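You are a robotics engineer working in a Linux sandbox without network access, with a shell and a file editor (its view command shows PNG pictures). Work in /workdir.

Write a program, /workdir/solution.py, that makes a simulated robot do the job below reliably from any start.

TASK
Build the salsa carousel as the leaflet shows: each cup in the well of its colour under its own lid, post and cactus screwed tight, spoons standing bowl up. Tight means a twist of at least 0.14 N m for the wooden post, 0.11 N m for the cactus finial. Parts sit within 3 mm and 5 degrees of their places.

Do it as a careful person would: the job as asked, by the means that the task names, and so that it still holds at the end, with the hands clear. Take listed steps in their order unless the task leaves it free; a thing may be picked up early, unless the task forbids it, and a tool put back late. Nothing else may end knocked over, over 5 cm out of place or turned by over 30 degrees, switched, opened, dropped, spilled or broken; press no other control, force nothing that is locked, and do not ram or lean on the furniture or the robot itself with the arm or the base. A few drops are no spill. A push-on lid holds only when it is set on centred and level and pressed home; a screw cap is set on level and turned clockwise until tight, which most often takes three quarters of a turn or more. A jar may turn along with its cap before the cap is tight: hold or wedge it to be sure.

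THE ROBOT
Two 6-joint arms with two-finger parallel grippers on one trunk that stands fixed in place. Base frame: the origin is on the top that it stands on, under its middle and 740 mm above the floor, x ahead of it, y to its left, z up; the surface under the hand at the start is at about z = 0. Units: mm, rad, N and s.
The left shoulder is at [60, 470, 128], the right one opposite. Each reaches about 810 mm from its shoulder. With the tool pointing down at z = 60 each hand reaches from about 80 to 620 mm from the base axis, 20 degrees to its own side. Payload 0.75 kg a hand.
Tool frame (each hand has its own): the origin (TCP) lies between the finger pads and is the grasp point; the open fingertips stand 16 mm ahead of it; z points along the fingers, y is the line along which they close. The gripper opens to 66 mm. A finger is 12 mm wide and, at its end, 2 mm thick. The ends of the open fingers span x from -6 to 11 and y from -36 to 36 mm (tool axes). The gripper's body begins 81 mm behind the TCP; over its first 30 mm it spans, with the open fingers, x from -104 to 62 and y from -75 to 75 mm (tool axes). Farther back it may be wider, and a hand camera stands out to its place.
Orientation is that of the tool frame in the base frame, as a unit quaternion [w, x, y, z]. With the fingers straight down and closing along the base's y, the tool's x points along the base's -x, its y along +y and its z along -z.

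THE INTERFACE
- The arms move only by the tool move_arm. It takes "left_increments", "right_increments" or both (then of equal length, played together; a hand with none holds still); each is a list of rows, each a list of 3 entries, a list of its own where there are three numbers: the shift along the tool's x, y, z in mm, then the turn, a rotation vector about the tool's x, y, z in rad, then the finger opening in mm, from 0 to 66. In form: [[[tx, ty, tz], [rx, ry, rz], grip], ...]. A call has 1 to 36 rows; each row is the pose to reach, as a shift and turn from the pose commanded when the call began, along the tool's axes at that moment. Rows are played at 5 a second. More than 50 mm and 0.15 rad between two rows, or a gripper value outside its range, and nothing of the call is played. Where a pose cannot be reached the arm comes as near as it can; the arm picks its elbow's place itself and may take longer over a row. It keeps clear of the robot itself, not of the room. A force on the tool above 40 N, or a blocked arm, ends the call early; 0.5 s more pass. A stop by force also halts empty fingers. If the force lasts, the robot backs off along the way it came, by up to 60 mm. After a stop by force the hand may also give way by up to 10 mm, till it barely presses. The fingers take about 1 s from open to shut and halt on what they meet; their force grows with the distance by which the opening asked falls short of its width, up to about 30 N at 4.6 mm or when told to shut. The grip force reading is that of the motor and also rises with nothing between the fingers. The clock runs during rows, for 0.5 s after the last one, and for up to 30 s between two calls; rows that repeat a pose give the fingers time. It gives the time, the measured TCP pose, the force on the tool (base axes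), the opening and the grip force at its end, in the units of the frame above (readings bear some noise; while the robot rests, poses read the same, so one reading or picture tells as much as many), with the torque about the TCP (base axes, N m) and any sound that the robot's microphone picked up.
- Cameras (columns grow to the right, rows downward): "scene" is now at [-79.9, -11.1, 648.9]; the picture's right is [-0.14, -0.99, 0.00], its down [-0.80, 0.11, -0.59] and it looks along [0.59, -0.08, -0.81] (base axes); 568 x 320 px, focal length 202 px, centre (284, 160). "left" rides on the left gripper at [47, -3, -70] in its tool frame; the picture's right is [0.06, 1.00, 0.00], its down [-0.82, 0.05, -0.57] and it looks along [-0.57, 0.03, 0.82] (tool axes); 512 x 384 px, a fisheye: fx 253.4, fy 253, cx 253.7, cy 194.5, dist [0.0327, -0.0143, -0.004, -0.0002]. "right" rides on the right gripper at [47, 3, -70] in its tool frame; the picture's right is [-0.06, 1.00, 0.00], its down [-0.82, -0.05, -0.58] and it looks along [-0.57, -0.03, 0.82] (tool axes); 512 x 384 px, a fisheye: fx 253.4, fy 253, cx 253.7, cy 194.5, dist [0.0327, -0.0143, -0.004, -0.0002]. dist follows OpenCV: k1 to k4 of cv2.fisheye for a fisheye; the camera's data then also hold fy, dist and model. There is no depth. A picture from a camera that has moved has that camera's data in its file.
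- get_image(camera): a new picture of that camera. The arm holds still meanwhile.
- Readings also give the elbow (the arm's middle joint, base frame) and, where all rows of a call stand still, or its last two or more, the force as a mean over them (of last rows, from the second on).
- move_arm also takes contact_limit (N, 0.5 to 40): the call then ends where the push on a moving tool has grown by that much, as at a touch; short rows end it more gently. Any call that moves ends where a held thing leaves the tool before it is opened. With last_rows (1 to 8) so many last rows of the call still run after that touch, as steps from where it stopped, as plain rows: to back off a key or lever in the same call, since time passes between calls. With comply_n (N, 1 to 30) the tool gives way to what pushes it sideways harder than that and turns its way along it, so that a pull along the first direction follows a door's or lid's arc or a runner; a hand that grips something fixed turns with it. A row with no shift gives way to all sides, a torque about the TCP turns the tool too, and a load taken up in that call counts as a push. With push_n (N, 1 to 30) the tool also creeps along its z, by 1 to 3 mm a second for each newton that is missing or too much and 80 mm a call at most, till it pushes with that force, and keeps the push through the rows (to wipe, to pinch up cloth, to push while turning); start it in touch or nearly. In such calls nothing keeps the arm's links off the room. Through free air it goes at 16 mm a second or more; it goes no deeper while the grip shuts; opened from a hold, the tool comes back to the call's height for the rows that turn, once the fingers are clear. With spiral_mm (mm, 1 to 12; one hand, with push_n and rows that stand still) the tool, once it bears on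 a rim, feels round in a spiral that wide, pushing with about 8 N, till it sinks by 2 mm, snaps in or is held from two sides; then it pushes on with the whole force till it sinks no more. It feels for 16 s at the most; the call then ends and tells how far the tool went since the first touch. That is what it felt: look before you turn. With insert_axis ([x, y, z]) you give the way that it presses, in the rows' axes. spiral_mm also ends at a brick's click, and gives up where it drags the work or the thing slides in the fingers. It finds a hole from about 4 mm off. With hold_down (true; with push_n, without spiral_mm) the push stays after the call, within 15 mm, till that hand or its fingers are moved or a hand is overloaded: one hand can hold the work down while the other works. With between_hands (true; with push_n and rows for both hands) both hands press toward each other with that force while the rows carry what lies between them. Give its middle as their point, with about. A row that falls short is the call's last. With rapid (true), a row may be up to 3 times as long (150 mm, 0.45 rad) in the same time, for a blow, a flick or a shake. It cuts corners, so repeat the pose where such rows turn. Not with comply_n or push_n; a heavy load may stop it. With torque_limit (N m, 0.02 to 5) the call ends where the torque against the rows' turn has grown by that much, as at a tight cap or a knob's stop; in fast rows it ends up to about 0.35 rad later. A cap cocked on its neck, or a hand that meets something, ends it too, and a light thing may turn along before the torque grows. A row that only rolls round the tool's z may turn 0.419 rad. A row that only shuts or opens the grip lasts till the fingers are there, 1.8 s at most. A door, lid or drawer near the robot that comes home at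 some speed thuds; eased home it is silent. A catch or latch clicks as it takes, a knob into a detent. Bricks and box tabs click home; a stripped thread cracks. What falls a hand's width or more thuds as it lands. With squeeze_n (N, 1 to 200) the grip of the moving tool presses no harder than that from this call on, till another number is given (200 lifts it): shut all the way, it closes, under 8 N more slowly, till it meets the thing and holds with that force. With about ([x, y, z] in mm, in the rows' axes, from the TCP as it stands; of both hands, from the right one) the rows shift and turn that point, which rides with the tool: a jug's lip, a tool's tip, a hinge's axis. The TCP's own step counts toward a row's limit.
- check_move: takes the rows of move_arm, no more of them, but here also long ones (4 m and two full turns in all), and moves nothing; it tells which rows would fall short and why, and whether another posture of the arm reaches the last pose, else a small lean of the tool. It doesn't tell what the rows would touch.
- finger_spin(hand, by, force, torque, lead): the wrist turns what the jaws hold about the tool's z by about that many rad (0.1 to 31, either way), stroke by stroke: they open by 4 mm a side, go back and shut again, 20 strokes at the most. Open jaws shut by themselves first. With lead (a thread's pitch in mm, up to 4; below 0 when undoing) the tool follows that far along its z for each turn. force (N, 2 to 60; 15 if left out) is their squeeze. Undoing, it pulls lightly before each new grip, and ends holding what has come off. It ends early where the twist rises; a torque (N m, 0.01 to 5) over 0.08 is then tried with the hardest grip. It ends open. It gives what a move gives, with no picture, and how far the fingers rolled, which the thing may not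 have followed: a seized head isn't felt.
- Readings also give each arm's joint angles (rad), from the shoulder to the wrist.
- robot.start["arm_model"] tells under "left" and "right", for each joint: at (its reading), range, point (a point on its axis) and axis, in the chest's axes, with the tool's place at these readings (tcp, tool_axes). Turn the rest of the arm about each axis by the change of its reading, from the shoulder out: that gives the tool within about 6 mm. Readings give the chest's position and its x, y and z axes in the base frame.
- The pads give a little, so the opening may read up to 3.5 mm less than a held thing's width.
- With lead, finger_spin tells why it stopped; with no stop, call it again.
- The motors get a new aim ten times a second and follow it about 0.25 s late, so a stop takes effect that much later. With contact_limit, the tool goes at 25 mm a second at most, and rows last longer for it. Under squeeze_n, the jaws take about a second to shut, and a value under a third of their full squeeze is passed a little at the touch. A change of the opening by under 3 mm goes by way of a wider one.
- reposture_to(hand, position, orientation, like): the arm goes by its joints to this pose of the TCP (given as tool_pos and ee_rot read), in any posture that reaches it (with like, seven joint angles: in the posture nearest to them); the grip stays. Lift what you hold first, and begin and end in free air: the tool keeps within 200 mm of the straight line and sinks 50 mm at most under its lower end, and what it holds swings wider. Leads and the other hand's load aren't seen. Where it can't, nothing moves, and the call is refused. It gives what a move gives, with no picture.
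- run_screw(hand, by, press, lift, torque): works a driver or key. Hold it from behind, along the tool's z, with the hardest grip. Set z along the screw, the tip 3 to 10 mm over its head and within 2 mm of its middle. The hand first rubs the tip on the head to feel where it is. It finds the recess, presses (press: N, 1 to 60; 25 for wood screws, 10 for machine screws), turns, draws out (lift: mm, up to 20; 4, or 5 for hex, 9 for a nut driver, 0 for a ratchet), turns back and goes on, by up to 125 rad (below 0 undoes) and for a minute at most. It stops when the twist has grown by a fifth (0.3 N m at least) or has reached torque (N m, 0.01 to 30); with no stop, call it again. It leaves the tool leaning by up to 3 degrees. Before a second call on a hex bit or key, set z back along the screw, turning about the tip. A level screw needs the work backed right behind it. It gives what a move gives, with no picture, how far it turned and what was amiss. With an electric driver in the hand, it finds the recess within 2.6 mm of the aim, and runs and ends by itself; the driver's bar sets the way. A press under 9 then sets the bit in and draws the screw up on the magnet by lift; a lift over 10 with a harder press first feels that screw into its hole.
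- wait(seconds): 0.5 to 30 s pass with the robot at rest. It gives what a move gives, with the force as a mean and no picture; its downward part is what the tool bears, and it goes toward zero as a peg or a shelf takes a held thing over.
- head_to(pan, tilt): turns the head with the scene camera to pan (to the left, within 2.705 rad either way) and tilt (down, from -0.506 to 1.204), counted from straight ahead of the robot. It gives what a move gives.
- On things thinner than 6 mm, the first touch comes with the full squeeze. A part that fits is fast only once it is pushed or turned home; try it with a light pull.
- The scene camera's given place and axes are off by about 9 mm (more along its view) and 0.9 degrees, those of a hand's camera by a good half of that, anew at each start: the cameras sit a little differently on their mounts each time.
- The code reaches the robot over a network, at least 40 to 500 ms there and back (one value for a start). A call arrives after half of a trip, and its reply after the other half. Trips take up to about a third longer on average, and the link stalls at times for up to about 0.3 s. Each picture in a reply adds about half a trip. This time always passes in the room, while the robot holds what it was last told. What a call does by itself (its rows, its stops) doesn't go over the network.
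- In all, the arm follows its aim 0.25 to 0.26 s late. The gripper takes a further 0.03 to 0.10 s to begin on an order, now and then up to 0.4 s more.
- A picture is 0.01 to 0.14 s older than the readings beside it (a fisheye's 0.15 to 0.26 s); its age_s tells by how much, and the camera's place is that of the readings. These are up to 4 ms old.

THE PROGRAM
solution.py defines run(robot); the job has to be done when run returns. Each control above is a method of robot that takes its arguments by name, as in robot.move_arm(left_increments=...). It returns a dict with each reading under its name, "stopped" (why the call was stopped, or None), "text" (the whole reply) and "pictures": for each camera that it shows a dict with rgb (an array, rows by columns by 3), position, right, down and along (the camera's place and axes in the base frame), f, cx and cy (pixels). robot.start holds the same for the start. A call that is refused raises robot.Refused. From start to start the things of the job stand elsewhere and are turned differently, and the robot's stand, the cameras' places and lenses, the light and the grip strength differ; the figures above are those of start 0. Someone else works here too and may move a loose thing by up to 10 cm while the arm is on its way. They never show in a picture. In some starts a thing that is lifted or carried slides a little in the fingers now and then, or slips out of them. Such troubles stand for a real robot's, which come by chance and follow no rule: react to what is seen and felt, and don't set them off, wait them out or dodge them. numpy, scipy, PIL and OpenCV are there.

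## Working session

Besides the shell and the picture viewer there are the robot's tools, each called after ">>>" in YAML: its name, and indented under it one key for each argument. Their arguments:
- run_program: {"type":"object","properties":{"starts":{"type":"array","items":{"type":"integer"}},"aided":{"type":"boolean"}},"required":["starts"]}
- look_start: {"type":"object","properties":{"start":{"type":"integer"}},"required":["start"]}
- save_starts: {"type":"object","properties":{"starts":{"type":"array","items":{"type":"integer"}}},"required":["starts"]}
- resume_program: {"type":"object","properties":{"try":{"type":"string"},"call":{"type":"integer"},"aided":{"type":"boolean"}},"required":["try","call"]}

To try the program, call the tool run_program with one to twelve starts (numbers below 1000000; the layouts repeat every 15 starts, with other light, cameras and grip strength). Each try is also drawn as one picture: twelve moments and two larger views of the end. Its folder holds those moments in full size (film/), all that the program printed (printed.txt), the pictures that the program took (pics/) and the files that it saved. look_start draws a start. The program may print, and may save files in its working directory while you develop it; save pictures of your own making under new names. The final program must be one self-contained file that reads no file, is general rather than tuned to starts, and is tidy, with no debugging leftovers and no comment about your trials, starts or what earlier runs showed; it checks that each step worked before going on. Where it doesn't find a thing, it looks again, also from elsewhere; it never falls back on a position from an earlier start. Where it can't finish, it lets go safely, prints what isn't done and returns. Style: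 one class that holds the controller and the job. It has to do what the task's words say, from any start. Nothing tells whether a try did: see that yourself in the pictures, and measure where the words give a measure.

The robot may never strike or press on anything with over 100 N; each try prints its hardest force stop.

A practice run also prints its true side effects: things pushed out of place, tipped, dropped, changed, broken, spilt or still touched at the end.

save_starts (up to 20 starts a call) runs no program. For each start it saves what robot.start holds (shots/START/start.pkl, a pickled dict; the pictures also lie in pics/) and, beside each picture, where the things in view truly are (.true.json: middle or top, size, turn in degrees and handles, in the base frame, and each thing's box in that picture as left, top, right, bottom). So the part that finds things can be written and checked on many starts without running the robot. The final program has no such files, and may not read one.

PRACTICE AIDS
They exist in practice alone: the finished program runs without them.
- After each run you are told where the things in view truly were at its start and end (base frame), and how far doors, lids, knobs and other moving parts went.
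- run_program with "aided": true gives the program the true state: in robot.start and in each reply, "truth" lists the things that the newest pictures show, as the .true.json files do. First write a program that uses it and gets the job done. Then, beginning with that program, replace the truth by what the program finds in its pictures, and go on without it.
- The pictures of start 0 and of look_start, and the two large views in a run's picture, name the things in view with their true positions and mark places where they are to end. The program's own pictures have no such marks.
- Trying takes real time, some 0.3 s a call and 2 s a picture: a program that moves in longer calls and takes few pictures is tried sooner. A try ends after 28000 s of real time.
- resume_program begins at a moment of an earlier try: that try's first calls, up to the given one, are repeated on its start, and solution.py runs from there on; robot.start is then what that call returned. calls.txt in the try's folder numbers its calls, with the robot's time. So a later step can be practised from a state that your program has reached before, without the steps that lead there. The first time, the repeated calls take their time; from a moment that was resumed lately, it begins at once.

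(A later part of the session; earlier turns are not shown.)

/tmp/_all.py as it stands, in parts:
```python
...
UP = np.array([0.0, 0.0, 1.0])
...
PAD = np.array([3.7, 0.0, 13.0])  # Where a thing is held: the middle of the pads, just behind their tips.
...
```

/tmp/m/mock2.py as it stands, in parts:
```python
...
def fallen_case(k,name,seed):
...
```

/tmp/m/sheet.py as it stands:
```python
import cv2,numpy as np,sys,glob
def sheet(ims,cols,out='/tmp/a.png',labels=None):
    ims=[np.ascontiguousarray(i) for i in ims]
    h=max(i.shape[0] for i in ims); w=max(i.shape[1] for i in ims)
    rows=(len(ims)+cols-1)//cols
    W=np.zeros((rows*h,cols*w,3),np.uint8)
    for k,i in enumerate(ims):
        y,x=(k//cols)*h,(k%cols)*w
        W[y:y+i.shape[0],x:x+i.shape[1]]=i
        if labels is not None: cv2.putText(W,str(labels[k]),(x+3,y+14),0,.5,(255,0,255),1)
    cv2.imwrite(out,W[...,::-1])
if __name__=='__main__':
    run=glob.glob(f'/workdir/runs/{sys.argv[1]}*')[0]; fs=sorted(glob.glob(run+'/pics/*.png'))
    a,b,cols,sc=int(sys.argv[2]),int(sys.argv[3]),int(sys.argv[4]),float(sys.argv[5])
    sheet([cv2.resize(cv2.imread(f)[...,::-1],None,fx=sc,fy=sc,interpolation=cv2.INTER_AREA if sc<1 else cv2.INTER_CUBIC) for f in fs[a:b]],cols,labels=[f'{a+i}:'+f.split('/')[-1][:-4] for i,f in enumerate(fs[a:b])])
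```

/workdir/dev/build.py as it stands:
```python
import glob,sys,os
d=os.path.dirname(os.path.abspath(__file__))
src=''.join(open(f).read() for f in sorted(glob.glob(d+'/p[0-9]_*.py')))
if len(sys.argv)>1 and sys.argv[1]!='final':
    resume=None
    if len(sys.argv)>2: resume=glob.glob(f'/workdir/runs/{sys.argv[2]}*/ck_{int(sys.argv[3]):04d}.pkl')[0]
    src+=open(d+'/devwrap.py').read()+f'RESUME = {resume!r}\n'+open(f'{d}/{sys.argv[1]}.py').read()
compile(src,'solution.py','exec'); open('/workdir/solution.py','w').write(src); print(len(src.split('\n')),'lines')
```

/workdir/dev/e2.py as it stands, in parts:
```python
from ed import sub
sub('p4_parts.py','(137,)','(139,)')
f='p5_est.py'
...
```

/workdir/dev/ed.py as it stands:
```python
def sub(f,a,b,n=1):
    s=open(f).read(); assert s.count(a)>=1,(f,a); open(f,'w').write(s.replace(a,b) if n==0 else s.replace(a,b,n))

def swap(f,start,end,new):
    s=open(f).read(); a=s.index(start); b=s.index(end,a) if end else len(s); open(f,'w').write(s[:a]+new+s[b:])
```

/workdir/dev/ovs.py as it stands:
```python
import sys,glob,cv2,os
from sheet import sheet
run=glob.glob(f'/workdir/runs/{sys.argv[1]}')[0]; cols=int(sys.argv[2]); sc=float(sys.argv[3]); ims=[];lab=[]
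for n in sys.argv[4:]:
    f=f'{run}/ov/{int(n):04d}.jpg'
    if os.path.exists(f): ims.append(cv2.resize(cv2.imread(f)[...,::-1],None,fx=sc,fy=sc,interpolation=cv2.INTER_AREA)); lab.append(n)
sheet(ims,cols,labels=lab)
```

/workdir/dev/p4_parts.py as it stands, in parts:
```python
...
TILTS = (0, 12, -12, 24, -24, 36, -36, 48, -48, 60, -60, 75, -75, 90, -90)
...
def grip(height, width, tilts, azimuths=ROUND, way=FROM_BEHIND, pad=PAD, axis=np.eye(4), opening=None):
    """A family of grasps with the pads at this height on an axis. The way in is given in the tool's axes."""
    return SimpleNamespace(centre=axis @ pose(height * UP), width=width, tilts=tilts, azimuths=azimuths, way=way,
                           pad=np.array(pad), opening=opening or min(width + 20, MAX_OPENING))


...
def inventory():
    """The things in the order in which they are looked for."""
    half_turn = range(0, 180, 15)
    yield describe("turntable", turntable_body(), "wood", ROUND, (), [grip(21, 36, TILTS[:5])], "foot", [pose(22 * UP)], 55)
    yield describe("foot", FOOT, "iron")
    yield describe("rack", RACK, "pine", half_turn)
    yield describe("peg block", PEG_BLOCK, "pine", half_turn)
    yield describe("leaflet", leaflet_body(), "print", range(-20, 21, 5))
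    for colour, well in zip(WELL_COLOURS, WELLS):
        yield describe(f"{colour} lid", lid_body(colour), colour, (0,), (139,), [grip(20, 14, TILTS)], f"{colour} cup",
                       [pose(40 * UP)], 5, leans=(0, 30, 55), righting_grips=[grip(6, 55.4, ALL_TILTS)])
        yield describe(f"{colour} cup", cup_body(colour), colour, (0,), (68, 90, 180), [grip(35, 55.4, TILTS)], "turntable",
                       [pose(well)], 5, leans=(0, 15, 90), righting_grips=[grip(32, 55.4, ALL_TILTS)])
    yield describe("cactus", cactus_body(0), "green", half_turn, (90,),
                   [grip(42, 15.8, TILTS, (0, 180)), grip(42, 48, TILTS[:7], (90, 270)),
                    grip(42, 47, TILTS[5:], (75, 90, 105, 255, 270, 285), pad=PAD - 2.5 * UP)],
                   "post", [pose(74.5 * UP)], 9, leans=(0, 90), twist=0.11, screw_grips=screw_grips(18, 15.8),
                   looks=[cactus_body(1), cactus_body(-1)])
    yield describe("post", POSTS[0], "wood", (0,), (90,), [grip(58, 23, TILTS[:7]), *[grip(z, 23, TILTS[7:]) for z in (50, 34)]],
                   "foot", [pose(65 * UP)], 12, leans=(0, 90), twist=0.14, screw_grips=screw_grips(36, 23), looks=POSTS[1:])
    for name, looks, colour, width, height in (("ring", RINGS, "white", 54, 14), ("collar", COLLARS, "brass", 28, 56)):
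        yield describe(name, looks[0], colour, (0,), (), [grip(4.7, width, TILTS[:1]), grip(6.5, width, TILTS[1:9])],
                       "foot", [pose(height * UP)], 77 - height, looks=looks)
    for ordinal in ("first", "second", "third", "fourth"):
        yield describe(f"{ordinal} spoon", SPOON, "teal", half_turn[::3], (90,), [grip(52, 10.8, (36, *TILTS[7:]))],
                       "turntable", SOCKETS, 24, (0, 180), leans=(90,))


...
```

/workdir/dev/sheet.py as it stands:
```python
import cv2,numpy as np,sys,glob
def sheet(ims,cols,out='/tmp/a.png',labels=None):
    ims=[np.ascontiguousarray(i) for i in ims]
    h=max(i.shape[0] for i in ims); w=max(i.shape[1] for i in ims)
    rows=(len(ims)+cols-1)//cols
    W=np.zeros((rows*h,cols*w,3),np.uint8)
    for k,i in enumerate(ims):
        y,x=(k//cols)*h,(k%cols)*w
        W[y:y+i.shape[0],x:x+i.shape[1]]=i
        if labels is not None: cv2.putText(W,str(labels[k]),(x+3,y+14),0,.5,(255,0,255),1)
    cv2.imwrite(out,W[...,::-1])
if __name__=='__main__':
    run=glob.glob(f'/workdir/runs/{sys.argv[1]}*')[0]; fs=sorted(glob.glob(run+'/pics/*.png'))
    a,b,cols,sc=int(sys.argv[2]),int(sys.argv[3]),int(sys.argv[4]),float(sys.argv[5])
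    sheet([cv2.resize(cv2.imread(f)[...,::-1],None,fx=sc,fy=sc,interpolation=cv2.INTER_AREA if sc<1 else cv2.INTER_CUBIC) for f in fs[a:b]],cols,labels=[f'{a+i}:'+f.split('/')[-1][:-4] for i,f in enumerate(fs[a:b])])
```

View /tmp/a.png

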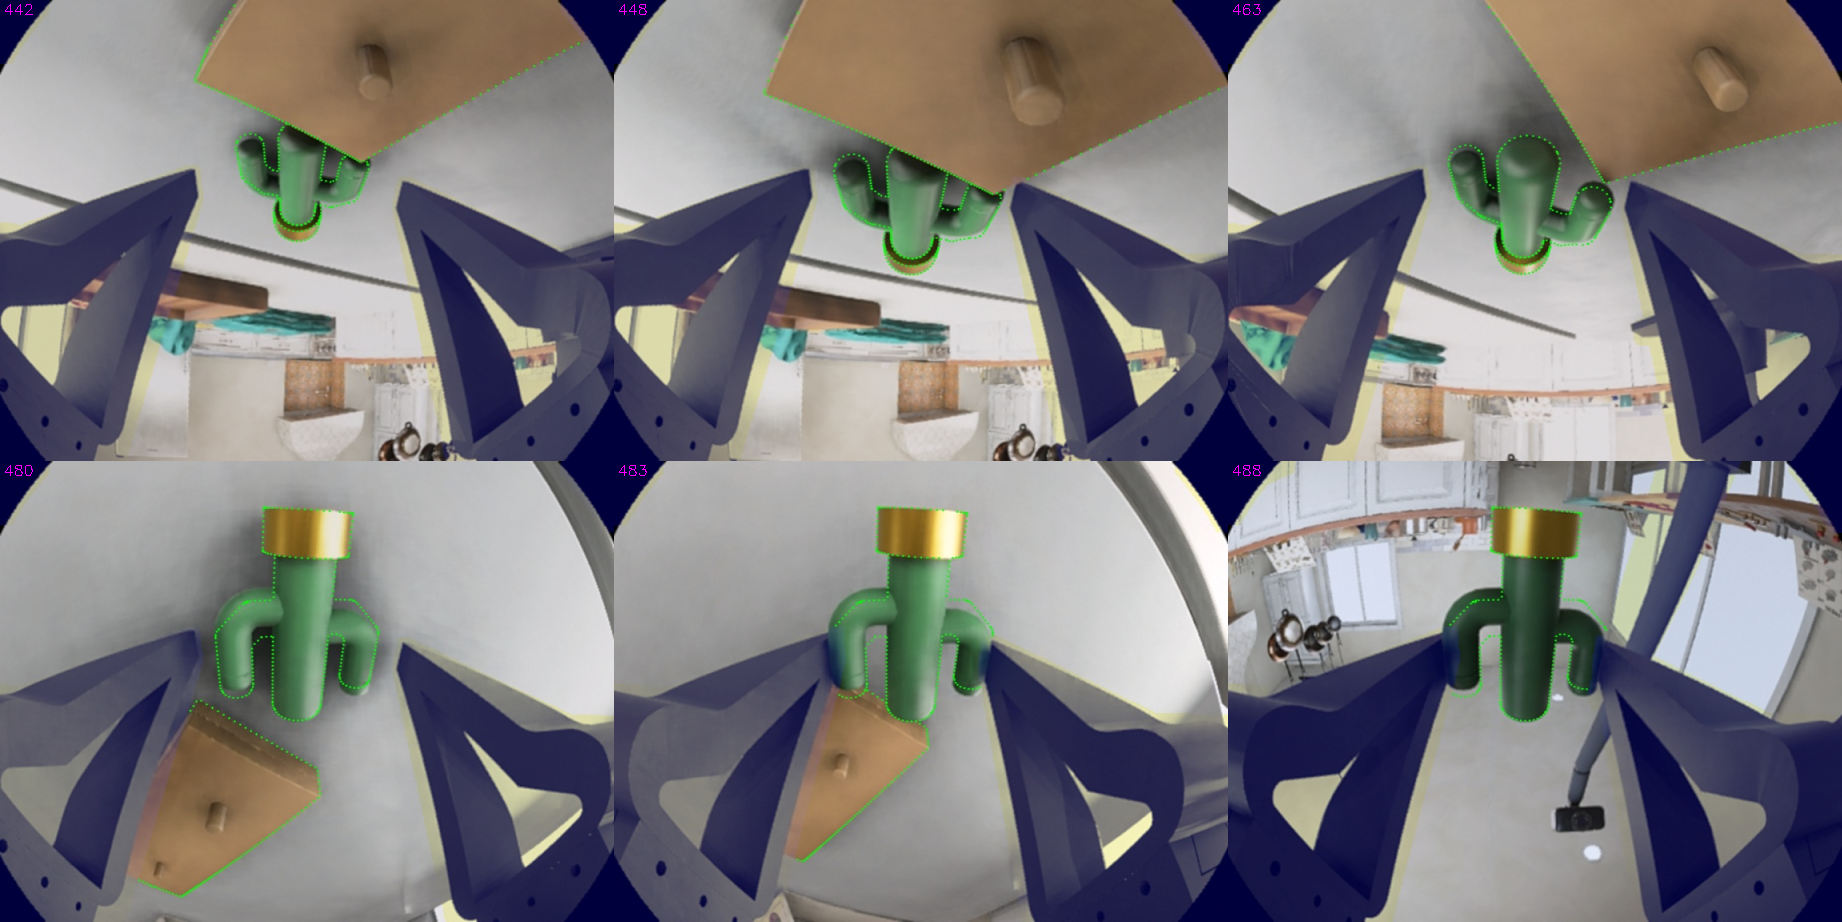

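```bash
cd /workdir/runs; for d in 01[78]_* 021_*; do echo -n "$d: "; awk '/PLAN cactus/{p=$0} /LOWERED cactus/{print p, "|", $0}' $d/dev.txt | cut -c1-150 | tr '\n' ';' | sed 's/cpu [0-9.]*//g; s/PLAN cactus//g; s/LOWERED cactus//g' | cut -c1-260; echo; done; cd ../dev; cat > _e.py <<'E'
from ed import *
sub('p4_parts.py',"grip(42, 47, TILTS[5:], (75, 90, 105, 255, 270, 285), pad=PAD - 2.5 * UP)]","grip(6.5, 22, TILTS[7:], (60, 75, 90, 105, 120, 240, 255, 270, 285, 300), pad=PAD - 3 * UP)]")
E
python3 _e.py; cat > _m.py <<'E'
from mock2 import *
for k in map(int,sys.argv[1:]): fallen_case(k%15,'cactus',k)
E
(timeout 400 python3 mock.py 0 13 | cut -c1-520 > /tmp/m1.txt &  timeout 400 python3 _m.py 1 2 3 4 5 6 7 8 9 10 11 12 | cut -c1-420 > /tmp/m2.txt; wait); sleep 1; cat /tmp/m1.txt /tmp/m2.txt
```

```text
017_start32: [392]  ('left', 1.0, 0)  | [412]  [ 0.5 -1.   4.5] 0.6;

017_start33: [426]  ('left', 1.1, 0)  | [449]  [ 0.3 -1.1  5.3] 1.0;

017_start40: [442]  ('left', 2.8, 24)  | [461]  [ 0.4 -1.4  5. ] 1.0;

017_start41: [397]  ('left', 1.8, 12)  | [417]  [ 0.8 -0.9  6.3] 1.1;[397]  ('left', 1.8, 12)  | [427]  [ 0.5 -0.8  5.8] 1.0;[397]  ('left', 1.8, 12)  | [435]  [0.2 0.1 7.5] 0.7;[397]  ('left', 1.8, 12)  | [445]  [ 0.6 -1.4  4.8] 0.8;

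018_start42: [405]  ('left', 3.1, 24)  | [425]  [ 0.1 -0.3  5. ] 0.5;

018_start44: [443]  ('left', 1.1, 0)  | [459]  [ 1.  -1.1  5.3] 0.9;

018_start46: [429]  ('left', 3.6, 0)  | [447]  [ 0.8 -0.7  5.4] 1.2;

018_start48: [436]  ('left', 1.1, 0)  | [456]  [ 0.5 -1.   4.4] 0.8;

018_start50: [409]  ('left', 3.3, 24)  | [426]  [ 0.  -0.4  4.8] 0.7;

018_start51: [430]  ('left', 2.2, 12)  | [449]  [ 0.8 -0.7  4.3] 0.6;

018_start52: [426]  ('left', 1.1, 0)  | [446]  [ 0.1 -0.2  6.2] 1.1;[426]  ('left', 1.1, 0)  | [453]  [-0.2  0.3  6.5] 0.3;[426]  ('left', 1.1, 0)  | [459]  [ 0.1 -1.   9.3] 0.5;[426]  ('left', 1.1, 0)  | [466]  [ 0.6 -0.2  5.7] 1.1;

018_start54: [392]  ('left', 1.8, 12)  | [412]  [ 0.2 -0.1  9.1] 0.5;[392]  ('left', 1.8, 12)  | [419]  [ 0.3 -0.6  9.1] 0.8;[392]  ('left', 1.8, 12)  | [429]  [ 0.7 -0.3  5.2] 0.7;

021_start100: [428]  ('left', 2.8, 24)  | [447]  [-0.2 -0.4  6. ] 0.7;[428]  ('left', 2.8, 24)  | [455]  [-0.2 -0.6  5.3] 0.3;

021_start101: [444]  ('left', 1.8, 12)  | [462]  [ 0.9 -0.9  4.7] 0.4;

021_start88: [513]  ('left', 9.4, 90)  | [530]  [-0.6  0.1  7.9] 0.6;[513]  ('left', 9.4, 90)  | [538]  [-0.4  0.5  7.5] 0.7;[513]  ('left', 9.4, 90)  | [547]  [-1.7 -0.1  7.4] 0.8;

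021_start89: [499]  ('left', 1.1, 0)  | [518]  [ 0.5 -1.2  5.7] 0.8;[499]  ('left', 1.1, 0)  | [528]  [ 1.  -1.7  5.4] 1.4;

021_start90: [434]  ('left', 9.4, 90)  | [451]  [ 0.1 -0.4 -0.8] 0.2;[455]  ('left', 7.9, 75)  | [473]  [ 1.8 -1.7  6.8] 0.9;[455]  ('left', 7.9, 75)  | [481]  [-1.3  0.8  7.2] 0.5;[455]  ('left', 7.9, 75)  | [487]  [ 0.8 -1.2  7.4] 0.6;[455]  ('left', 7.9, 75)  | [495]  [

021_start91: [434]  ('left', 3.6, 0)  | [454]  [ 0.7 -1.   5.9] 1.1;[434]  ('left', 3.6, 0)  | [460]  [ 0.6 -0.4  6.3] 0.6;[434]  ('left', 3.6, 0)  | [466]  [-0.2  0.7  6.5] 0.4;[434]  ('left', 3.6, 0)  | [473]  [ 1.3 -1.   6.9] 1.4;[434]  ('left', 3.6, 0)  | [482]  [1.4 1

021_start92: [439]  ('left', 1.0, 0)  | [459]  [ 0.4 -1.4  5. ] 1.2;

021_start93: [408]  ('left', 1.1, 0)  | [427]  [ 0.7 -0.9  4.5] 0.6;

021_start94: [422]  ('left', 1.7, 12)  | [442]  [ 1.6 -1.2  4.9] 1.4;

021_start95: [447]  ('left', 3.3, 12)  | [465]  [ 0.8 -0.8  5.2] 0.8;

021_start96: [445]  ('left', 2.2, 12)  | [463]  [ 0.6 -1.2  4.9] 0.9;

021_start97: [475]  ('left', 1.1, 0)  | [493]  [ 0.8 -0.9  4.9] 0.7;

0 OK 96 s cpu 607 s; riing:l0/1.2 tuble:l12/1.9 colar:l0/0.8 blcup:r12/1.7 yecup:l0/1.4 grcup:r0/1.6 recup:l0/1.2 bllid:r0/0.9 grlid:r12/2.3 yelid:r12/3.0 relid:r24/2.5 poost:l0/1.1 (post l0/2.3) ASIDE catus:l90/7.9 catus:l75/7.6 (cact l0/1.7) fioon:r36/4.7 seoon:r36/4.1 thoon:r36/5.8 CRANK143 (none) (turn l36/7.0) fooon:r36/4.5 []
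13 OK 71 s cpu 627 s; CLEAR poost:l0/0.8 riing:l12/2.2 tuble:l12/2.0 colar:l0/0.9 blcup:r24/4.3 recup:l0/0.8 grcup:r12/3.1 yecup:r24/4.3 bllid:l0/0.8 grlid:r12/2.5 yelid:r24/3.3 relid:r36/4.3 poost:l0/0.8 (post l0/2.3) catus:l48/5.6 (cact l0/1.7) fioon:r36/4.7 seoon:r36/7.8 CRANK-128 (turn l24/4.0) thoon:r36/4.7 fooon:l36/4.7 []
1 cactus 1 [314. 295.  -0.] 90 gap 80 OK 5 s catus:l60/6.0 []
2 cactus 2 [368. 430.  -0.] 90 gap 11 OK 3 s catus:l48/6.3 []
3 cactus 3 [320. 362.  -0.] 90 gap 42 OK 3 s catus:l48/5.2 []
4 cactus 4 [383. 309.  -0.] 90 gap 1 OK 9 s ASIDE catus:l48/6.3 []
5 cactus 5 [228. 127.   0.] 90 gap 6 OK 13 s ASIDE catus:r60/6.9 []
6 cactus 6 [472. 276.   0.] 90 gap 11 OK 6 s catus:l60/6.1 []
7 cactus 7 [382. 159.  -0.] 90 gap 10 OK 12 s ASIDE catus:l90/10.1 catus:l75/8.7 []
8 cactus 8 [352. 126.   0.] 90 gap 25 OK 14 s ASIDE catus:l90/8.2 catus:l48/5.9 []
9 cactus 9 [247. 154.   0.] 90 gap 35 OK 11 s ASIDE catus:l90/8.4 catus:l75/7.6 []
10 cactus 10 [459.  60.   0.] 90 gap 29 OK 6 s catus:l60/7.9 []
11 cactus 11 [456. 234.   0.] 90 gap 36 OK 9 s catus:l75/7.8 []
12 cactus 12 [367.  19.   0.] 90 gap 4 OK 12 s ASIDE catus:l36/7.4 []
```

```bash
cd /workdir/runs; for d in 021_start90 021_start91 021_start89; do echo $d; grep "LOWERED cactus\|SITS cactus\|STROKE\|SETTLE cactus\|LOWERED post\|SITS post" $d/dev.txt | awk '!/SITS/ || !(s[$1]++)' | cut -c1-70 | tr '\n' ';' | sed 's/cactus/c/g' | cut -c1-2400; echo; done
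```

```text
021_start90
[320] LOWERED post [ 0.  -0.5  7.2] 0.7;[324] SITS post True [-0.2  0.4  9.5] 0.5;[333] SITS post True [-0.1 -0.1  7.4] 0.1;[338] STROKE 180 False;[341] SITS post True [-0.  -0.1  6.8] 0.1;[348] STROKE 180 False;[351] SITS post True [ 0.  -0.   6.1] 0.0;[358] STROKE 180 False;[361] SITS post True [ 0.1 -0.   4.7] 0.0;[370] STROKE 180 False;[373] SITS post True [ 0.1 -0.   3.6] 0.0;[380] STROKE 180 False;[383] SITS post True [0.1 0.  2.6] 0.0;[393] STROKE 180 False;[396] SITS post True [0.1 0.  1.8] 0.0;[403] STROKE 180 False;[406] SITS post True [0.1 0.  0.9] 0.1;[413] STROKE 180 False;[416] SITS post True [ 0.1 -0.   0.9] 0.0;[429] STROKE 180 True;[451] LOWERED c [ 0.1 -0.4 -0.8] 0.2;[473] LOWERED c [ 1.8 -1.7  6.8] 0.9;[481] LOWERED c [-1.3  0.8  7.2] 0.5;[487] LOWERED c [ 0.8 -1.2  7.4] 0.6;[495] LOWERED c [-0.3 -1.1  6.9] 0.6;[502] LOWERED c [-0.1 -1.   3.9] 0.8;[506] SITS c True [-1.7 -1.6  3.4] 1.0;[506] SETTLE c [-1.7 -1.6  3.4] 1.0;[513] SITS c True [-0.  -0.1  4.9] 0.0;[513] SETTLE c [-0.  -0.1  4.9] 0.0;[518] STROKE 120 False;[521] SITS c True [-0.  -0.1  4.9] 0.0;[521] SETTLE c [-0.  -0.1  4.9] 0.0;[531] STROKE 181 False;[534] SITS c True [-0.  -0.1  4.8] 0.0;[534] SETTLE c [-0.  -0.1  4.8] 0.0;[540] STROKE 181 False;[543] SITS c True [-0.  -0.   4.5] 0.0;[543] SETTLE c [-0.  -0.   4.5] 0.0;[549] STROKE 180 False;[552] SITS c True [-0.  -0.   4.2] 0.0;[552] SETTLE c [-0.  -0.   4.2] 0.0;[558] STROKE 181 False;[561] SITS c True [-0.  -0.   3.8] 0.0;[561] SETTLE c [-0.  -0.   3.8] 0.0;[567] STROKE 181 False;[570] SITS c True [-0.  -0.   3.5] 0.0;[570] SETTLE c [-0.  -0.   3.5] 0.0;[576] STROKE 181 False;[579] SITS c True [ 0.  -0.   3.6] 0.1;[579] SETTLE c [ 0.  -0.   3.6] 0.1;[585] STROKE 181 False;[588] SITS c True [ 0. -0.  3.] 0.0;[588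] SETTLE c [ 0. -0.  3.] 0.0;[594] STROKE 181 False;[597] SITS c True [ 0.  -0.   2.3] 0.0;[597] SETTLE c [ 0.  -0.   2.3] 0.0;[603] STROKE 181 False;[606] SITS c True [ 0.  -0.   1.9] 0.0;[606] SETTLE c [ 0.  -0.   1.9] 0.0;[612] STROKE 181 False;[615] SITS c True [ 0.  -0.   1.1] 0.0;[615] SETTLE c [ 0.  -0.   1.1] 0.0;[621] STROKE 181 False;[624] SITS c True [ 0.  -0.   0.6] 0.0;[624] SETTLE c [ 0.  -0.   0.6] 0.0;[640] STROKE 181 True;[643] SETTLE c [-0. -0.  0.] 0.0;

021_start91
[334] LOWERED post [-0.  -1.2  5.4] 0.9;[338] SITS post True [-0.7  0.1  8.5] 0.4;[344] SITS post True [-0.2  0.   7.1] 0.1;[349] STROKE 180 False;[352] SITS post True [-0.1 -0.   6.6] 0.0;[359] STROKE 180 False;[362] SITS post True [-0.  -0.   5.8] 0.0;[368] STROKE 180 False;[371] SITS post True [ 0.  -0.1  5. ] 0.0;[377] STROKE 180 False;[380] SITS post True [ 0.1 -0.1  4.4] 0.0;[386] STROKE 180 False;[389] SITS post True [ 0.1 -0.1  2.9] 0.1;[395] STROKE 180 False;[398] SITS post True [ 0.1 -0.1  2.7] 0.0;[404] STROKE 180 False;[407] SITS post True [ 0.1 -0.1  1.6] 0.0;[413] STROKE 180 False;[416] SITS post True [ 0.1 -0.1  0.7] 0.1;[429] STROKE 180 True;[454] LOWERED c [ 0.7 -1.   5.9] 1.1;[460] LOWERED c [ 0.6 -0.4  6.3] 0.6;[466] LOWERED c [-0.2  0.7  6.5] 0.4;[473] LOWERED c [ 1.3 -1.   6.9] 1.4;[482] LOWERED c [1.4 1.  9.2] 0.7;[490] LOWERED c [ 1.2 -0.8  6.3] 1.1;[494] SITS c True [ 0.4 -0.   7.5] 0.4;[494] SETTLE c [ 0.4 -0.   7.5] 0.4;[500] SITS c True [0.1 0.1 6.7] 0.1;[500] SETTLE c [0.1 0.1 6.7] 0.1;[505] STROKE 165 False;[508] SITS c True [0.1 0.  7.3] 0.1;[508] SETTLE c [0.1 0.  7.3] 0.1;[514] STROKE 181 False;[517] SITS c True [0.  0.  7.3] 0.0;[517] SETTLE c [0.  0.  7.3] 0.0;[525] STROKE 181 False;[528] SITS c True [ 0.  -0.   7.5] 0.0;[528] SETTLE c [ 0.  -0.   7.5] 0.0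;[535] STROKE 181 False;[538] SITS c True [ 0.  -0.   7.5] 0.0;[538] SETTLE c [ 0.  -0.   7.5] 0.0;[544] STROKE 181 False;[547] SITS c True [-0.  -0.   7.5] 0.0;[547] SETTLE c [-0.  -0.   7.5] 0.0;[553] STROKE 180 False;[556] SITS c True [-0.   0.   7.1] 0.0;[556] SETTLE c [-0.   0.   7.1] 0.0;[563] STROKE 181 False;[566] SITS c True [-0.  -0.   6.8] 0.0;[566] SETTLE c [-0.  -0.   6.8] 0.0;[573] STROKE 181 False;[576] SITS c True [-0.   0.   6.6] 0.0;[576] SETTLE c [-0.   0.   6.6] 0.0;[582] STROKE 180 False;[585] SITS c True [-0.  -0.   6.3] 0.0;[585] SETTLE c [-0.  -0.   6.3] 0.0;[591] STROKE 181 False;[594] SITS c True [-0.  0.  6.] 0.0;[594] SETTLE c [-0.  0.  6.] 0.0;[600] STROKE 181 False;[603] SITS c True [-0.   0.   5.5] 0.0;[603] SETTLE c [-0.   0.   5.5] 0.0;[609] STROKE 180 False;[612] SITS c True [-0.   0.   5.2] 0.0;[612] SETTLE c [-0.   0.   5.2] 0.0;[627] STROKE 181 True;[631] SITS c True [-0.   0.   4.5] 0.0;[631] SETTLE c [-0.   0.   4.5] 0.0;[642] STROKE 161 True;[646] SITS c True [-0.   0.   4.2] 0.0;[646] SETTLE c [-0.   0.   4.2] 0.0;[658] STROKE 161 Tr

021_start89
[111] LOWERED post [ 1.9 -2.   1.3] 0.7;[384] LOWERED post [-1.1 -0.7  8.3] 0.8;[388] SITS post True [-0.8 -0.2 10.7] 0.6;[399] SITS post True [-1.9 -0.7  7. ] 0.1;[404] STROKE 180 False;[407] SITS post True [-0.4 -0.2  6. ] 0.1;[414] STROKE 180 False;[417] SITS post True [-0.2 -0.1  5.4] 0.0;[424] STROKE 180 False;[427] SITS post True [-0.1 -0.1  4.7] 0.0;[434] STROKE 180 False;[437] SITS post True [ 0.  -0.   3.4] 0.0;[444] STROKE 180 False;[447] SITS post True [ 0.1 -0.   3.1] 0.0;[455] STROKE 180 False;[458] SITS post True [ 0.1 -0.   2.7] 0.0;[465] STROKE 180 False;[468] SITS post True [ 0.1 -0.   2. ] 0.0;[476] STROKE 180 False;[479] SITS post True [ 0.1 -0.   1.5] 0.0;[494] STROKE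 180 True;[518] LOWERED c [ 0.5 -1.2  5.7] 0.8;[528] LOWERED c [ 1.  -1.7  5.4] 1.4;[532] SITS c True [ 0.6 -0.9  6.7] 0.9;[532] SETTLE c [ 0.6 -0.9  6.7] 0.9;[538] SITS c True [ 0.2 -0.   5.8] 0.0;[538] SETTLE c [ 0.2 -0.   5.8] 0.0;[544] STROKE 105 False;[547] SITS c True [ 0.2 -0.   5.7] 0.0;[547] SETTLE c [ 0.2 -0.   5.7] 0.0;[553] STROKE 181 False;[556] SITS c True [ 0.1 -0.   5.4] 0.0;[556] SETTLE c [ 0.1 -0.   5.4] 0.0;[562] STROKE 181 False;[565] SITS c True [ 0.1 -0.   4.9] 0.0;[565] SETTLE c [ 0.1 -0.   4.9] 0.0;[571] STROKE 180 False;[574] SITS c True [ 0.1 -0.   4.3] 0.0;[574] SETTLE c [ 0.1 -0.   4.3] 0.0;[580] STROKE 181 False;[583] SITS c True [ 0.  -0.   3.8] 0.0;[583] SETTLE c [ 0.  -0.   3.8] 0.0;[589] STROKE 180 False;[592] SITS c True [ 0.  -0.   3.2] 0.0;[592] SETTLE c [ 0.  -0.   3.2] 0.0;[598] STROKE 181 False;[601] SITS c True [ 0.  -0.   2.6] 0.0;[601] SETTLE c [ 0.  -0.   2.6] 0.0;[611] STROKE 181 False;[614] SITS c True [ 0.  -0.   2.2] 0.0;[614] SETTLE c [ 0.  -0.   2.2] 0.0;[620] STROKE 181 False;[623] SITS c True [ 0.  -0.   1.7] 0.0;[623] SETTLE c [ 0.  -0.   1.7] 0.0;[630] STROKE 180 False;[633] SITS c True [ 0.  -0.   1.2] 0.0;[633] SETTLE c [ 0.  -0.   1.2] 0.0;[640] STROKE 181 False;[643] SITS c True [ 0.  -0.   0.7] 0.0;[643] SETTLE c [ 0.  -0.   0.7] 0.0;[650] STROKE 180 False;[653] SITS c True [ 0.  -0.   0.2] 0.0;[653] SETTLE c [ 0.  -0.   0.2] 0.0;[675] STROKE 181 True;[678] SETTLE c [ 0.  -0.   0.1] 0.0;
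```

```bash
cd /workdir/runs; grep "look\|STROKE\|SETTLE" 021_start91/dev.txt | awk -F'[][]' '($2>=428 && $2<=510) || ($2>=609 && $2<=680)' | cut -c1-210; cd ../dev; python3 ovs.py 021_start91 3 0.8 500 556 631 646 662 494
```

```text
[429] STROKE 180 True
[432] look left ['post', 'turntable'] True turntable:0.72/0.5/0.4 post:0.63/3.2/0.9 green lid:0.98/0.3/0.6 red lid:1.00/0.1/0.1 blue lid:1.00/0.3/0.1 fourth spoon:1.00/0.1/0.1 yellow lid:1.00/0.2/0.2 blue cup:0
[432] SETTLE post [ 0.  -0.   0.3] 0.0
[436] look left ['cactus'] True cactus:0.99/1.3/0.3 FAIL:  yaws [169.0, -123.0, None, None]
[438] look left ['cactus'] True cactus:0.98/0.8/0.4 FAIL:  yaws [169.0, -123.0, None, None]
[441] look left ['cactus'] True cactus:0.97/0.6/0.3 FAIL:  yaws [169.0, -123.0, None, None]
[444] look left ['cactus'] True cactus:0.96/1.2/0.3 FAIL:  yaws [169.0, -123.0, None, None]
[446] look left ['cactus', 'turntable'] True turntable:0.73/0.5/0.2 cactus:0.80/0.3/0.4 post:0.83/0.8/0.5 green lid:0.94/0.2/0.2 red lid:0.97/0.4/0.2 blue cup:0.77/0.3/0.2 blue lid:1.00/0.2/0.0 yellow lid:1.00/
[448] look left ['cactus'] True turntable:0.74/0.5/0.2 cactus:0.84/0.6/0.7 post:1.00/0.4/0.2 green lid:1.00/0.3/0.3 red cup:0.95/0.2/0.0 red lid:0.97/0.2/0.2 blue cup:0.82/0.2/0.2 collar:0.62/0.4/0.1 FAIL:  yaw
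[456] look left ['cactus', 'turntable'] True turntable:0.73/0.4/0.1 cactus:0.79/0.4/0.6 post:1.00/0.5/0.3 green lid:1.00/0.2/0.2 red cup:1.00/0.2/0.2 red lid:0.94/0.2/0.1 blue cup:0.79/0.2/0.2 collar:0.68/0.3/0
[458] look left ['cactus'] True turntable:0.73/0.3/0.1 cactus:0.83/0.3/0.3 post:0.93/0.3/0.2 green lid:1.00/0.4/0.3 red cup:1.00/0.2/0.2 red lid:1.00/0.2/0.1 blue cup:0.85/0.1/0.0 collar:0.70/0.3/0.1 FAIL:  yaw
[462] look left ['cactus', 'turntable'] True turntable:0.75/0.2/0.2 cactus:0.77/0.3/0.4 post:1.00/0.5/0.2 green lid:1.00/0.2/0.2 red cup:1.00/0.2/0.1 red lid:1.00/0.2/0.1 blue cup:0.76/0.2/0.1 blue lid:1.00/0.2
[464] look left ['cactus'] True turntable:0.71/0.4/0.2 cactus:0.85/0.3/0.3 post:0.87/0.4/0.3 green lid:1.00/0.3/0.2 red cup:1.00/0.1/0.1 red lid:1.00/0.2/0.1 blue cup:0.79/0.1/0.1 blue lid:1.00/0.1/0.0 collar:0
[468] look left ['cactus', 'turntable'] True turntable:0.72/0.5/0.0 cactus:0.82/1.1/0.4 post:0.60/0.5/0.2 green lid:1.00/0.3/0.3 red cup:1.00/0.2/0.1 red lid:1.00/0.2/0.2 blue cup:0.75/0.2/0.2 blue lid:1.00/0.2
[470] look left ['cactus'] True turntable:0.74/0.5/0.1 cactus:0.82/0.3/0.1 post:0.92/0.1/0.2 green lid:1.00/0.2/0.1 red cup:1.00/0.2/0.1 red lid:1.00/0.3/0.2 blue cup:0.75/0.3/0.2 collar:0.67/0.3/0.1 FAIL:  yaw
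[475] look left ['cactus', 'turntable'] True turntable:0.73/0.3/0.2 cactus:0.81/0.5/0.5 post:1.00/0.3/0.7 green lid:1.00/0.3/0.2 red cup:1.00/0.1/0.0 red lid:1.00/0.2/0.1 blue cup:0.59/0.2/0.2 blue lid:1.00/0.1
[477] look left ['cactus'] True turntable:0.74/0.3/0.2 cactus:0.79/0.2/0.1 post:0.93/0.1/0.2 green lid:1.00/0.2/0.2 red cup:1.00/0.3/0.2 red lid:1.00/0.2/0.1 blue cup:0.79/0.1/0.0 collar:0.65/0.3/0.1 FAIL:  yaw
[484] look left ['cactus', 'turntable'] True turntable:0.73/0.4/0.2 cactus:0.83/0.5/0.8 post:0.88/0.2/0.5 red cup:1.00/0.2/0.2 green lid:1.00/0.3/0.2 red lid:0.94/0.2/0.1 blue cup:0.78/0.2/0.1 blue lid:1.00/0.2
[486] look left ['cactus'] True turntable:0.70/0.3/0.0 cactus:0.80/0.3/0.4 post:0.87/0.4/0.3 green lid:1.00/0.3/0.2 red cup:1.00/0.1/0.1 red lid:0.97/0.2/0.1 blue cup:0.85/0.1/0.1 collar:0.71/0.4/0.1 FAIL:  yaw
[494] look left ['cactus'] True cactus:0.89/1.0/1.0 post:1.00/0.5/0.7 green lid:1.00/0.3/0.0 red lid:0.96/0.2/0.1 blue lid:1.00/0.3/0.1 yellow lid:1.00/0.2/0.1 collar:0.71/0.4/0.0 FAIL:  yaws [169.0, -123.0, No
[494] SETTLE cactus [ 0.4 -0.   7.5] 0.4
[496] look left ['cactus'] True turntable:0.74/0.6/0.1 cactus:0.93/0.4/0.4 yellow lid:1.00/0.2/0.1 yellow cup:0.95/0.3/0.3 blue lid:1.00/0.1/0.1 FAIL:  yaws [169.0, -123.0, None, None]
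[498] look left ['cactus'] True turntable:0.73/0.5/0.0 cactus:0.84/0.8/0.6 post:0.88/0.2/0.3 red lid:0.97/0.3/0.3 green lid:1.00/0.3/0.1 yellow cup:0.92/0.2/0.1 yellow lid:1.00/0.3/0.2 blue lid:1.00/0.2/0.1 col
[500] look left ['cactus'] True turntable:0.73/0.6/0.2 cactus:0.76/0.5/0.3 post:0.86/0.6/0.1 red lid:1.00/0.3/0.2 green lid:1.00/0.2/0.2 yellow cup:0.76/0.2/0.1 blue cup:0.87/0.1/0.1 yellow lid:1.00/0.1/0.1 blu
[500] SETTLE cactus [0.1 0.1 6.7] 0.1
[505] STROKE 165 False
[508] look left ['cactus', 'turntable'] True turntable:0.68/0.6/0.4 cactus:0.87/1.0/1.0 post:0.94/1.8/0.9!16 blue lid:1.00/1.1/0.2 yellow lid:1.00/0.9/0.2 yellow cup:1.00/0.3/0.3 green cup:0.96/0.4/0.3 green li
[508] SETTLE cactus [0.1 0.  7.3] 0.1
[609] STROKE 180 False
[612] look left ['cactus', 'turntable'] True turntable:0.69/0.3/0.3 cactus:0.92/2.2/0.7 post:0.81/1.0/0.5 blue lid:1.00/0.5/0.2 yellow lid:1.00/0.5/0.2 green cup:0.91/0.3/0.2 green lid:1.00/0.4/0.1 red cup:0.75
[612] SETTLE cactus [-0.   0.   5.2] 0.0
[627] STROKE 181 True
[631] look left ['cactus', 'turntable'] True turntable:0.65/0.7/0.3 cactus:0.78/1.6/16.5 post:0.80/0.3/0.2 red lid:1.00/0.4/0.2 green lid:1.00/0.2/0.3 yellow cup:0.81/0.5/0.0 yellow lid:1.00/0.3/0.1 blue lid:1.
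[631] SETTLE cactus [-0.   0.   4.5] 0.0
[642] STROKE 161 True
[646] look left ['cactus', 'turntable'] True turntable:0.67/0.2/0.3 cactus:0.80/0.9/16.4 post:0.79/0.4/0.1 red lid:1.00/0.4/0.1 green lid:1.00/0.3/0.4 yellow cup:0.76/0.3/0.1 yellow lid:1.00/0.3/0.1 blue lid:1.
[646] SETTLE cactus [-0.   0.   4.2] 0.0
[658] STROKE 161 True
[661] look left ['cactus', 'turntable'] True turntable:0.69/0.6/0.3 cactus:0.90/0.6/18.1 post:0.94/0.2/0.4 green lid:1.00/0.3/0.1 red lid:1.00/0.3/0.2 red cup:0.88/0.1/0.2 blue lid:1.00/0.4/0.1 blue cup:0.74/0.
[661] SETTLE cactus [-0.   0.   3.9] 0.0
[666] look right ['first spoon'] True rack:0.99/1.7/0.6 first spoon:1.00/1.2/0.2 second spoon:1.00/0.3/0.3 third spoon:1.00/0.3/0.3 fourth spoon:1.00/0.4/0.3 FAIL:  yaws [168.0, -123.0, None, None]
[668] look right ['first spoon'] True rack:0.99/1.9/0.5 first spoon:0.98/1.2/0.5 second spoon:1.00/0.3/0.3 third spoon:1.00/0.2/0.1 fourth spoon:1.00/0.1/0.1 FAIL:  yaws [168.0, -123.0, None, None]
[671] look right ['first spoon'] True first spoon:0.95/1.0/0.4 rack:0.99/1.6/0.4 second spoon:1.00/0.2/0.1 third spoon:1.00/0.2/0.1 fourth spoon:1.00/0.1/0.1 FAIL:  yaws [168.0, -123.0, None, None]
[674] look right ['first spoon'] True first spoon:0.96/2.0/0.5 rack:1.00/1.9/0.4 second spoon:0.98/1.0/0.1 third spoon:1.00/0.9/0.1 fourth spoon:1.00/0.5/0.1 FAIL:  yaws [168.0, -123.0, None, None]
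[676] look right ['first spoon', 'turntable'] True first spoon:0.96/0.6/1.4 turntable:0.84/1.4/0.3 post:0.64/0.4/0.8 yellow cup:0.91/0.4/0.5 yellow lid:0.97/0.6/0.9 red cup:0.89/0.3/0.1 red lid:1.00/0.2/0.2 blu
[678] look right ['first spoon'] True first spoon:0.96/0.3/0.5 turntable:0.88/0.8/0.3 yellow cup:0.84/0.5/0.2 yellow lid:1.00/0.2/0.5 red cup:0.84/0.6/0.3 blue cup:0.79/0.2/0.1 blue lid:0.89/0.5/0.4 collar:0.79
```

View /tmp/a.png

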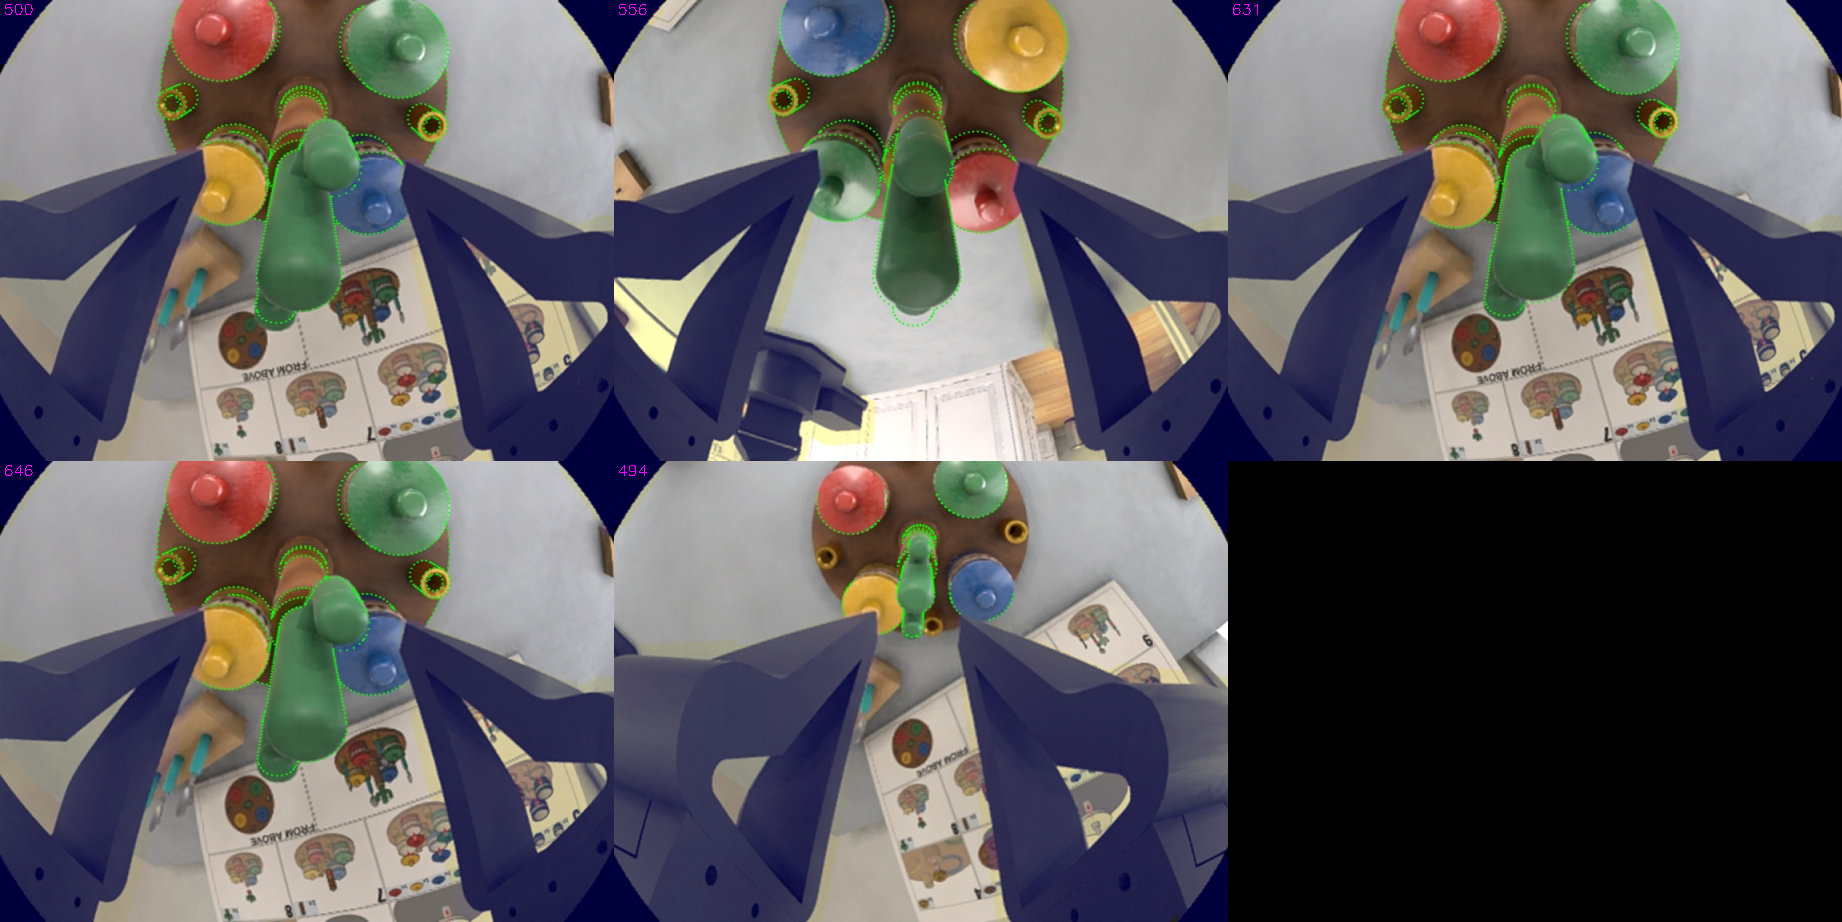

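```bash
cd /workdir/dev; grep "CHECKPOINT left 5" ../runs/021_start90/dev.txt; grep -B12 -A6 "SETBACK" ../runs/021_start92/dev.txt | cut -c1-200; cat > s6.py <<'E'
STOP = lambda b: b.things['cactus'].tight
_D = Dev
class Dev(_D):
    def tighten(s, t):
        if t.name == 'cactus': raise KeyError('dev: stop before tighten')
        return super().tighten(t)
E
python3 build.py s6 021_start88 437
```

```text
[434] CHECKPOINT left 5 t 1141.0 cpu 174 wall 1604
[181] SETTLE yellow cup [1.  0.8 0.9] 0.3
[181] CHECKPOINT left 11 t 408.5 cpu 90 wall 714
[181] PLAN red cup ('right', 4.1, 24) cpu 2.3
[182]   play r 21 at [ 119.7 -294.5   97.7] miss [-1.3 -7.3 -2.6  1.4 -0.7 -0.5] w 65.8 F [0.3 1.8 3.9] Tz 0.05  j5 1.1 0.9
[183] look right ['red cup'] True red cup:0.99/0.6/0.2 red lid:1.00/1.3/0.3 FAIL:  red cup err [-4.5 -1.1  0. ] tilt 0/0.0 yaws [-175.0, 75.0, None, None]
[184]   play r 5 at [ 117.1 -300.5   68.6] miss [-0.1  0.8  1.3 -0.1 -0.  -0.2] w 65.8 F [0.4 1.1 4. ] Tz -0.01  j5 0.6 0.1
[185] look right ['red cup'] True red cup:0.99/0.4/0.2 red lid:1.00/0.7/0.4 FAIL:  red cup err [-4.5 -1.1  0. ] tilt 0/0.0 yaws [-175.0, 75.0, None, None]
[186]   play r 11 at [ 114.7 -310.7   45.3] miss [-0.1  0.1 -0.   0.1 -0.2  0.1] w 65.8 F [0.7 1.8 4.2] Tz -0.05  j5 0.4 -0.2
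[187] look right ['red cup'] True red cup:0.98/0.8/0.2 FAIL:  red cup err [-4.4 -1.1  0. ] tilt 0/0.0 yaws [-175.0, 75.0, None, None]
[188]   play r 0 at [ 114.9 -311.1   44.8] miss [ 0.6  0.3 -0.4 -0.  -0.   0. ] w 55.7 F [-0.7 -1.   5.3] Tz -0.09  j5 0.3 -0.2
[189]   play r 8 at [ 115.5 -311.1   74.7] miss [ 0.5 -0.  -0.1  0.1 -0.1  0.3] w 55.7 F [-0.5  0.1 -7.4] Tz 0.05  j5 0.0 -0.2
[190] look right ['red cup'] True red cup:0.96/1.0/0.3 red lid:1.00/0.3/0.4 FAIL:  red cup err [-3.9 -2.2 -0.3] tilt 0/0.4 yaws [-175.0, 75.0, None, None]
[190] SETBACK RuntimeError('the right arm finds no clear way') travel < insert < fit < advance < logged
[191]   play r 0 at [ 115.5 -310.4   74.7] miss [ 0.6  1.4  0.4  0.2 -0.1  0. ] w 55.7 F [-0.5  0.  -6.7] Tz 0.07  j5 -0.0 -0.2
[192]   play r 1 at [ 113.9 -311.9   80. ] miss [-0.4 -0.  -0.6  0.2 -0.  -0.3] w 55.7 F [ 0.8  0.1 -6.3] Tz 0.05  j5 0.5 0.2
[193]   play r 5 at [ 113.6 -312.7   72.2] miss [-0.8 -0.9  0.6 -0.4  0.3  0. ] w 55.7 F [0.7 1.2 3.8] Tz -0.06  j5 0.2 -0.1
[194]   play r 10 at [ 115.  -311.1   71.4] miss [ 0.6  0.7 -0.2 -0.1 -0.3  0.2] w 55.7 F [0.4 2.1 3.1] Tz -0.01  j5 0.5 0.2
[195]   play r 12 at [ 113.6 -312.6   71.9] miss [-0.8 -0.7  0.3  0.1  0.3 -0.1] w 55.7 F [0.8 0.7 3.7] Tz -0.03  j5 0.2 -0.2
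[196]   play r 12 at [ 114.2 -311.6   71.1] miss [-0.2  0.2 -0.5 -0.2 -0.3  0.3] w 55.7 F [0.7 1.7 4.1] Tz -0.03  j5 0.6 0.1
2192 lines
```

>>> resume_program:
  try: "021_start88"
  call: 437
  aided: true

```text
start 88: the program ran to its end; ended at 1791 s after 172 calls; force stops 3, the hardest at 54 N; side effects: carousel cactus is still touched; salsa lid yellow does not stay where it was left; picture: runs/022_start88/film.png
truly, at the start (base frame, mm): carousel foot middle [147.0, 132.0, 39.0], turned 118.0 degrees; glide ring middle [560.0, 341.0, 4.0], turned -49.0 degrees; brass collar middle [397.0, 590.0, 4.0], turned 17.0 degrees; wooden turntable middle [270.0, 422.0, 17.0], turned -173.0 degrees; red salsa cup middle [310.0, 55.0, 23.0], turned -92.0 degrees; red cup lid middle [171.0, -309.0, 14.0], turned -88.0 degrees; yellow salsa cup middle [60.0, -318.0, 23.0], turned -146.0 degrees; yellow cup lid middle [355.0, -430.0, 14.0], turned 59.0 degrees; blue salsa cup middle [205.0, -467.0, 23.0], turned 169.0 degrees; blue cup lid middle [180.0, -42.0, 14.0], turned 60.0 degrees; green salsa cup middle [271.0, -292.0, 23.0], turned -83.0 degrees; green cup lid middle [493.0, -260.0, 14.0], turned 106.0 degrees; salsa spoon middle [384.0, -125.0, 66.0], turned -101.0 degrees; salsa spoon middle [375.0, -174.0, 66.0], turned -101.0 degrees; salsa spoon middle [365.0, -223.0, 66.0], turned -101.0 degrees; salsa spoon middle [356.0, -272.0, 66.0], turned -101.0 degrees
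truly, at the end (base frame, mm): brass collar middle [145.0, 143.0, 67.0], turned -32.0 degrees; wooden turntable middle [146.0, 142.0, 46.0], turned -151.0 degrees; red salsa cup middle [82.0, 161.0, 57.0], turned -10.0 degrees; red cup lid middle [78.0, 162.0, 92.0], turned 158.0 degrees; yellow salsa cup middle [24.0, -312.0, 29.0], turned -113.0 degrees; yellow cup lid middle [128.0, 79.0, 58.0], turned 117.0 degrees; blue salsa cup middle [200.0, 150.0, 74.0], turned -156.0 degrees; blue cup lid middle [187.0, 178.0, 80.0], turned 37.0 degrees; green salsa cup middle [163.0, 209.0, 57.0], turned 96.0 degrees; green cup lid middle [131.0, 286.0, 14.0], turned -73.0 degrees; salsa spoon middle [384.0, -125.0, 66.0], turned -101.0 degrees; salsa spoon middle [375.0, -174.0, 66.0], turned -101.0 degrees; salsa spoon middle [365.0, -223.0, 66.0], turned -101.0 degrees; salsa spoon middle [356.0, -272.0, 66.0], turned -101.0 degrees; wooden post middle [143.0, 149.0, 114.0], turned -83.0 degrees; cactus finial middle [140.0, 155.0, 182.0], turned -70.0 degrees
Setback: the left arm was stopped: it fell short.
Setback: the cactus does not sit in its place.
Setback: the cactus does not show where it was.
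Setback: the cactus does not show where it was.
Setback: the left arm was stopped: stopped in row 17 (left hand): the force on the tool passed its limit at 54 N (the readings are from after the stop); the commanded pose is now the measured one.
Setback: the left arm was stopped: stopped in row 20 (left hand): the force on the tool passed its limit at 51 N (the readings are from after the stop); the commanded pose is now the measured one.
Setback: the left arm was stopped: stopped in row 11 (left hand): the force on the tool passed its limit at 40 N (the readings are from after the stop); the commanded pose is now the measured one.
File "solution.py", line 2144, in logged
    if s.setbacks >= 7: raise KeyError('dev: enough setbacks')
                        ^^^^^^^^^^^^^^^^^^^^^^^^^^^^^^^^^^^^^^
KeyError: 'dev: enough setbacks'
```

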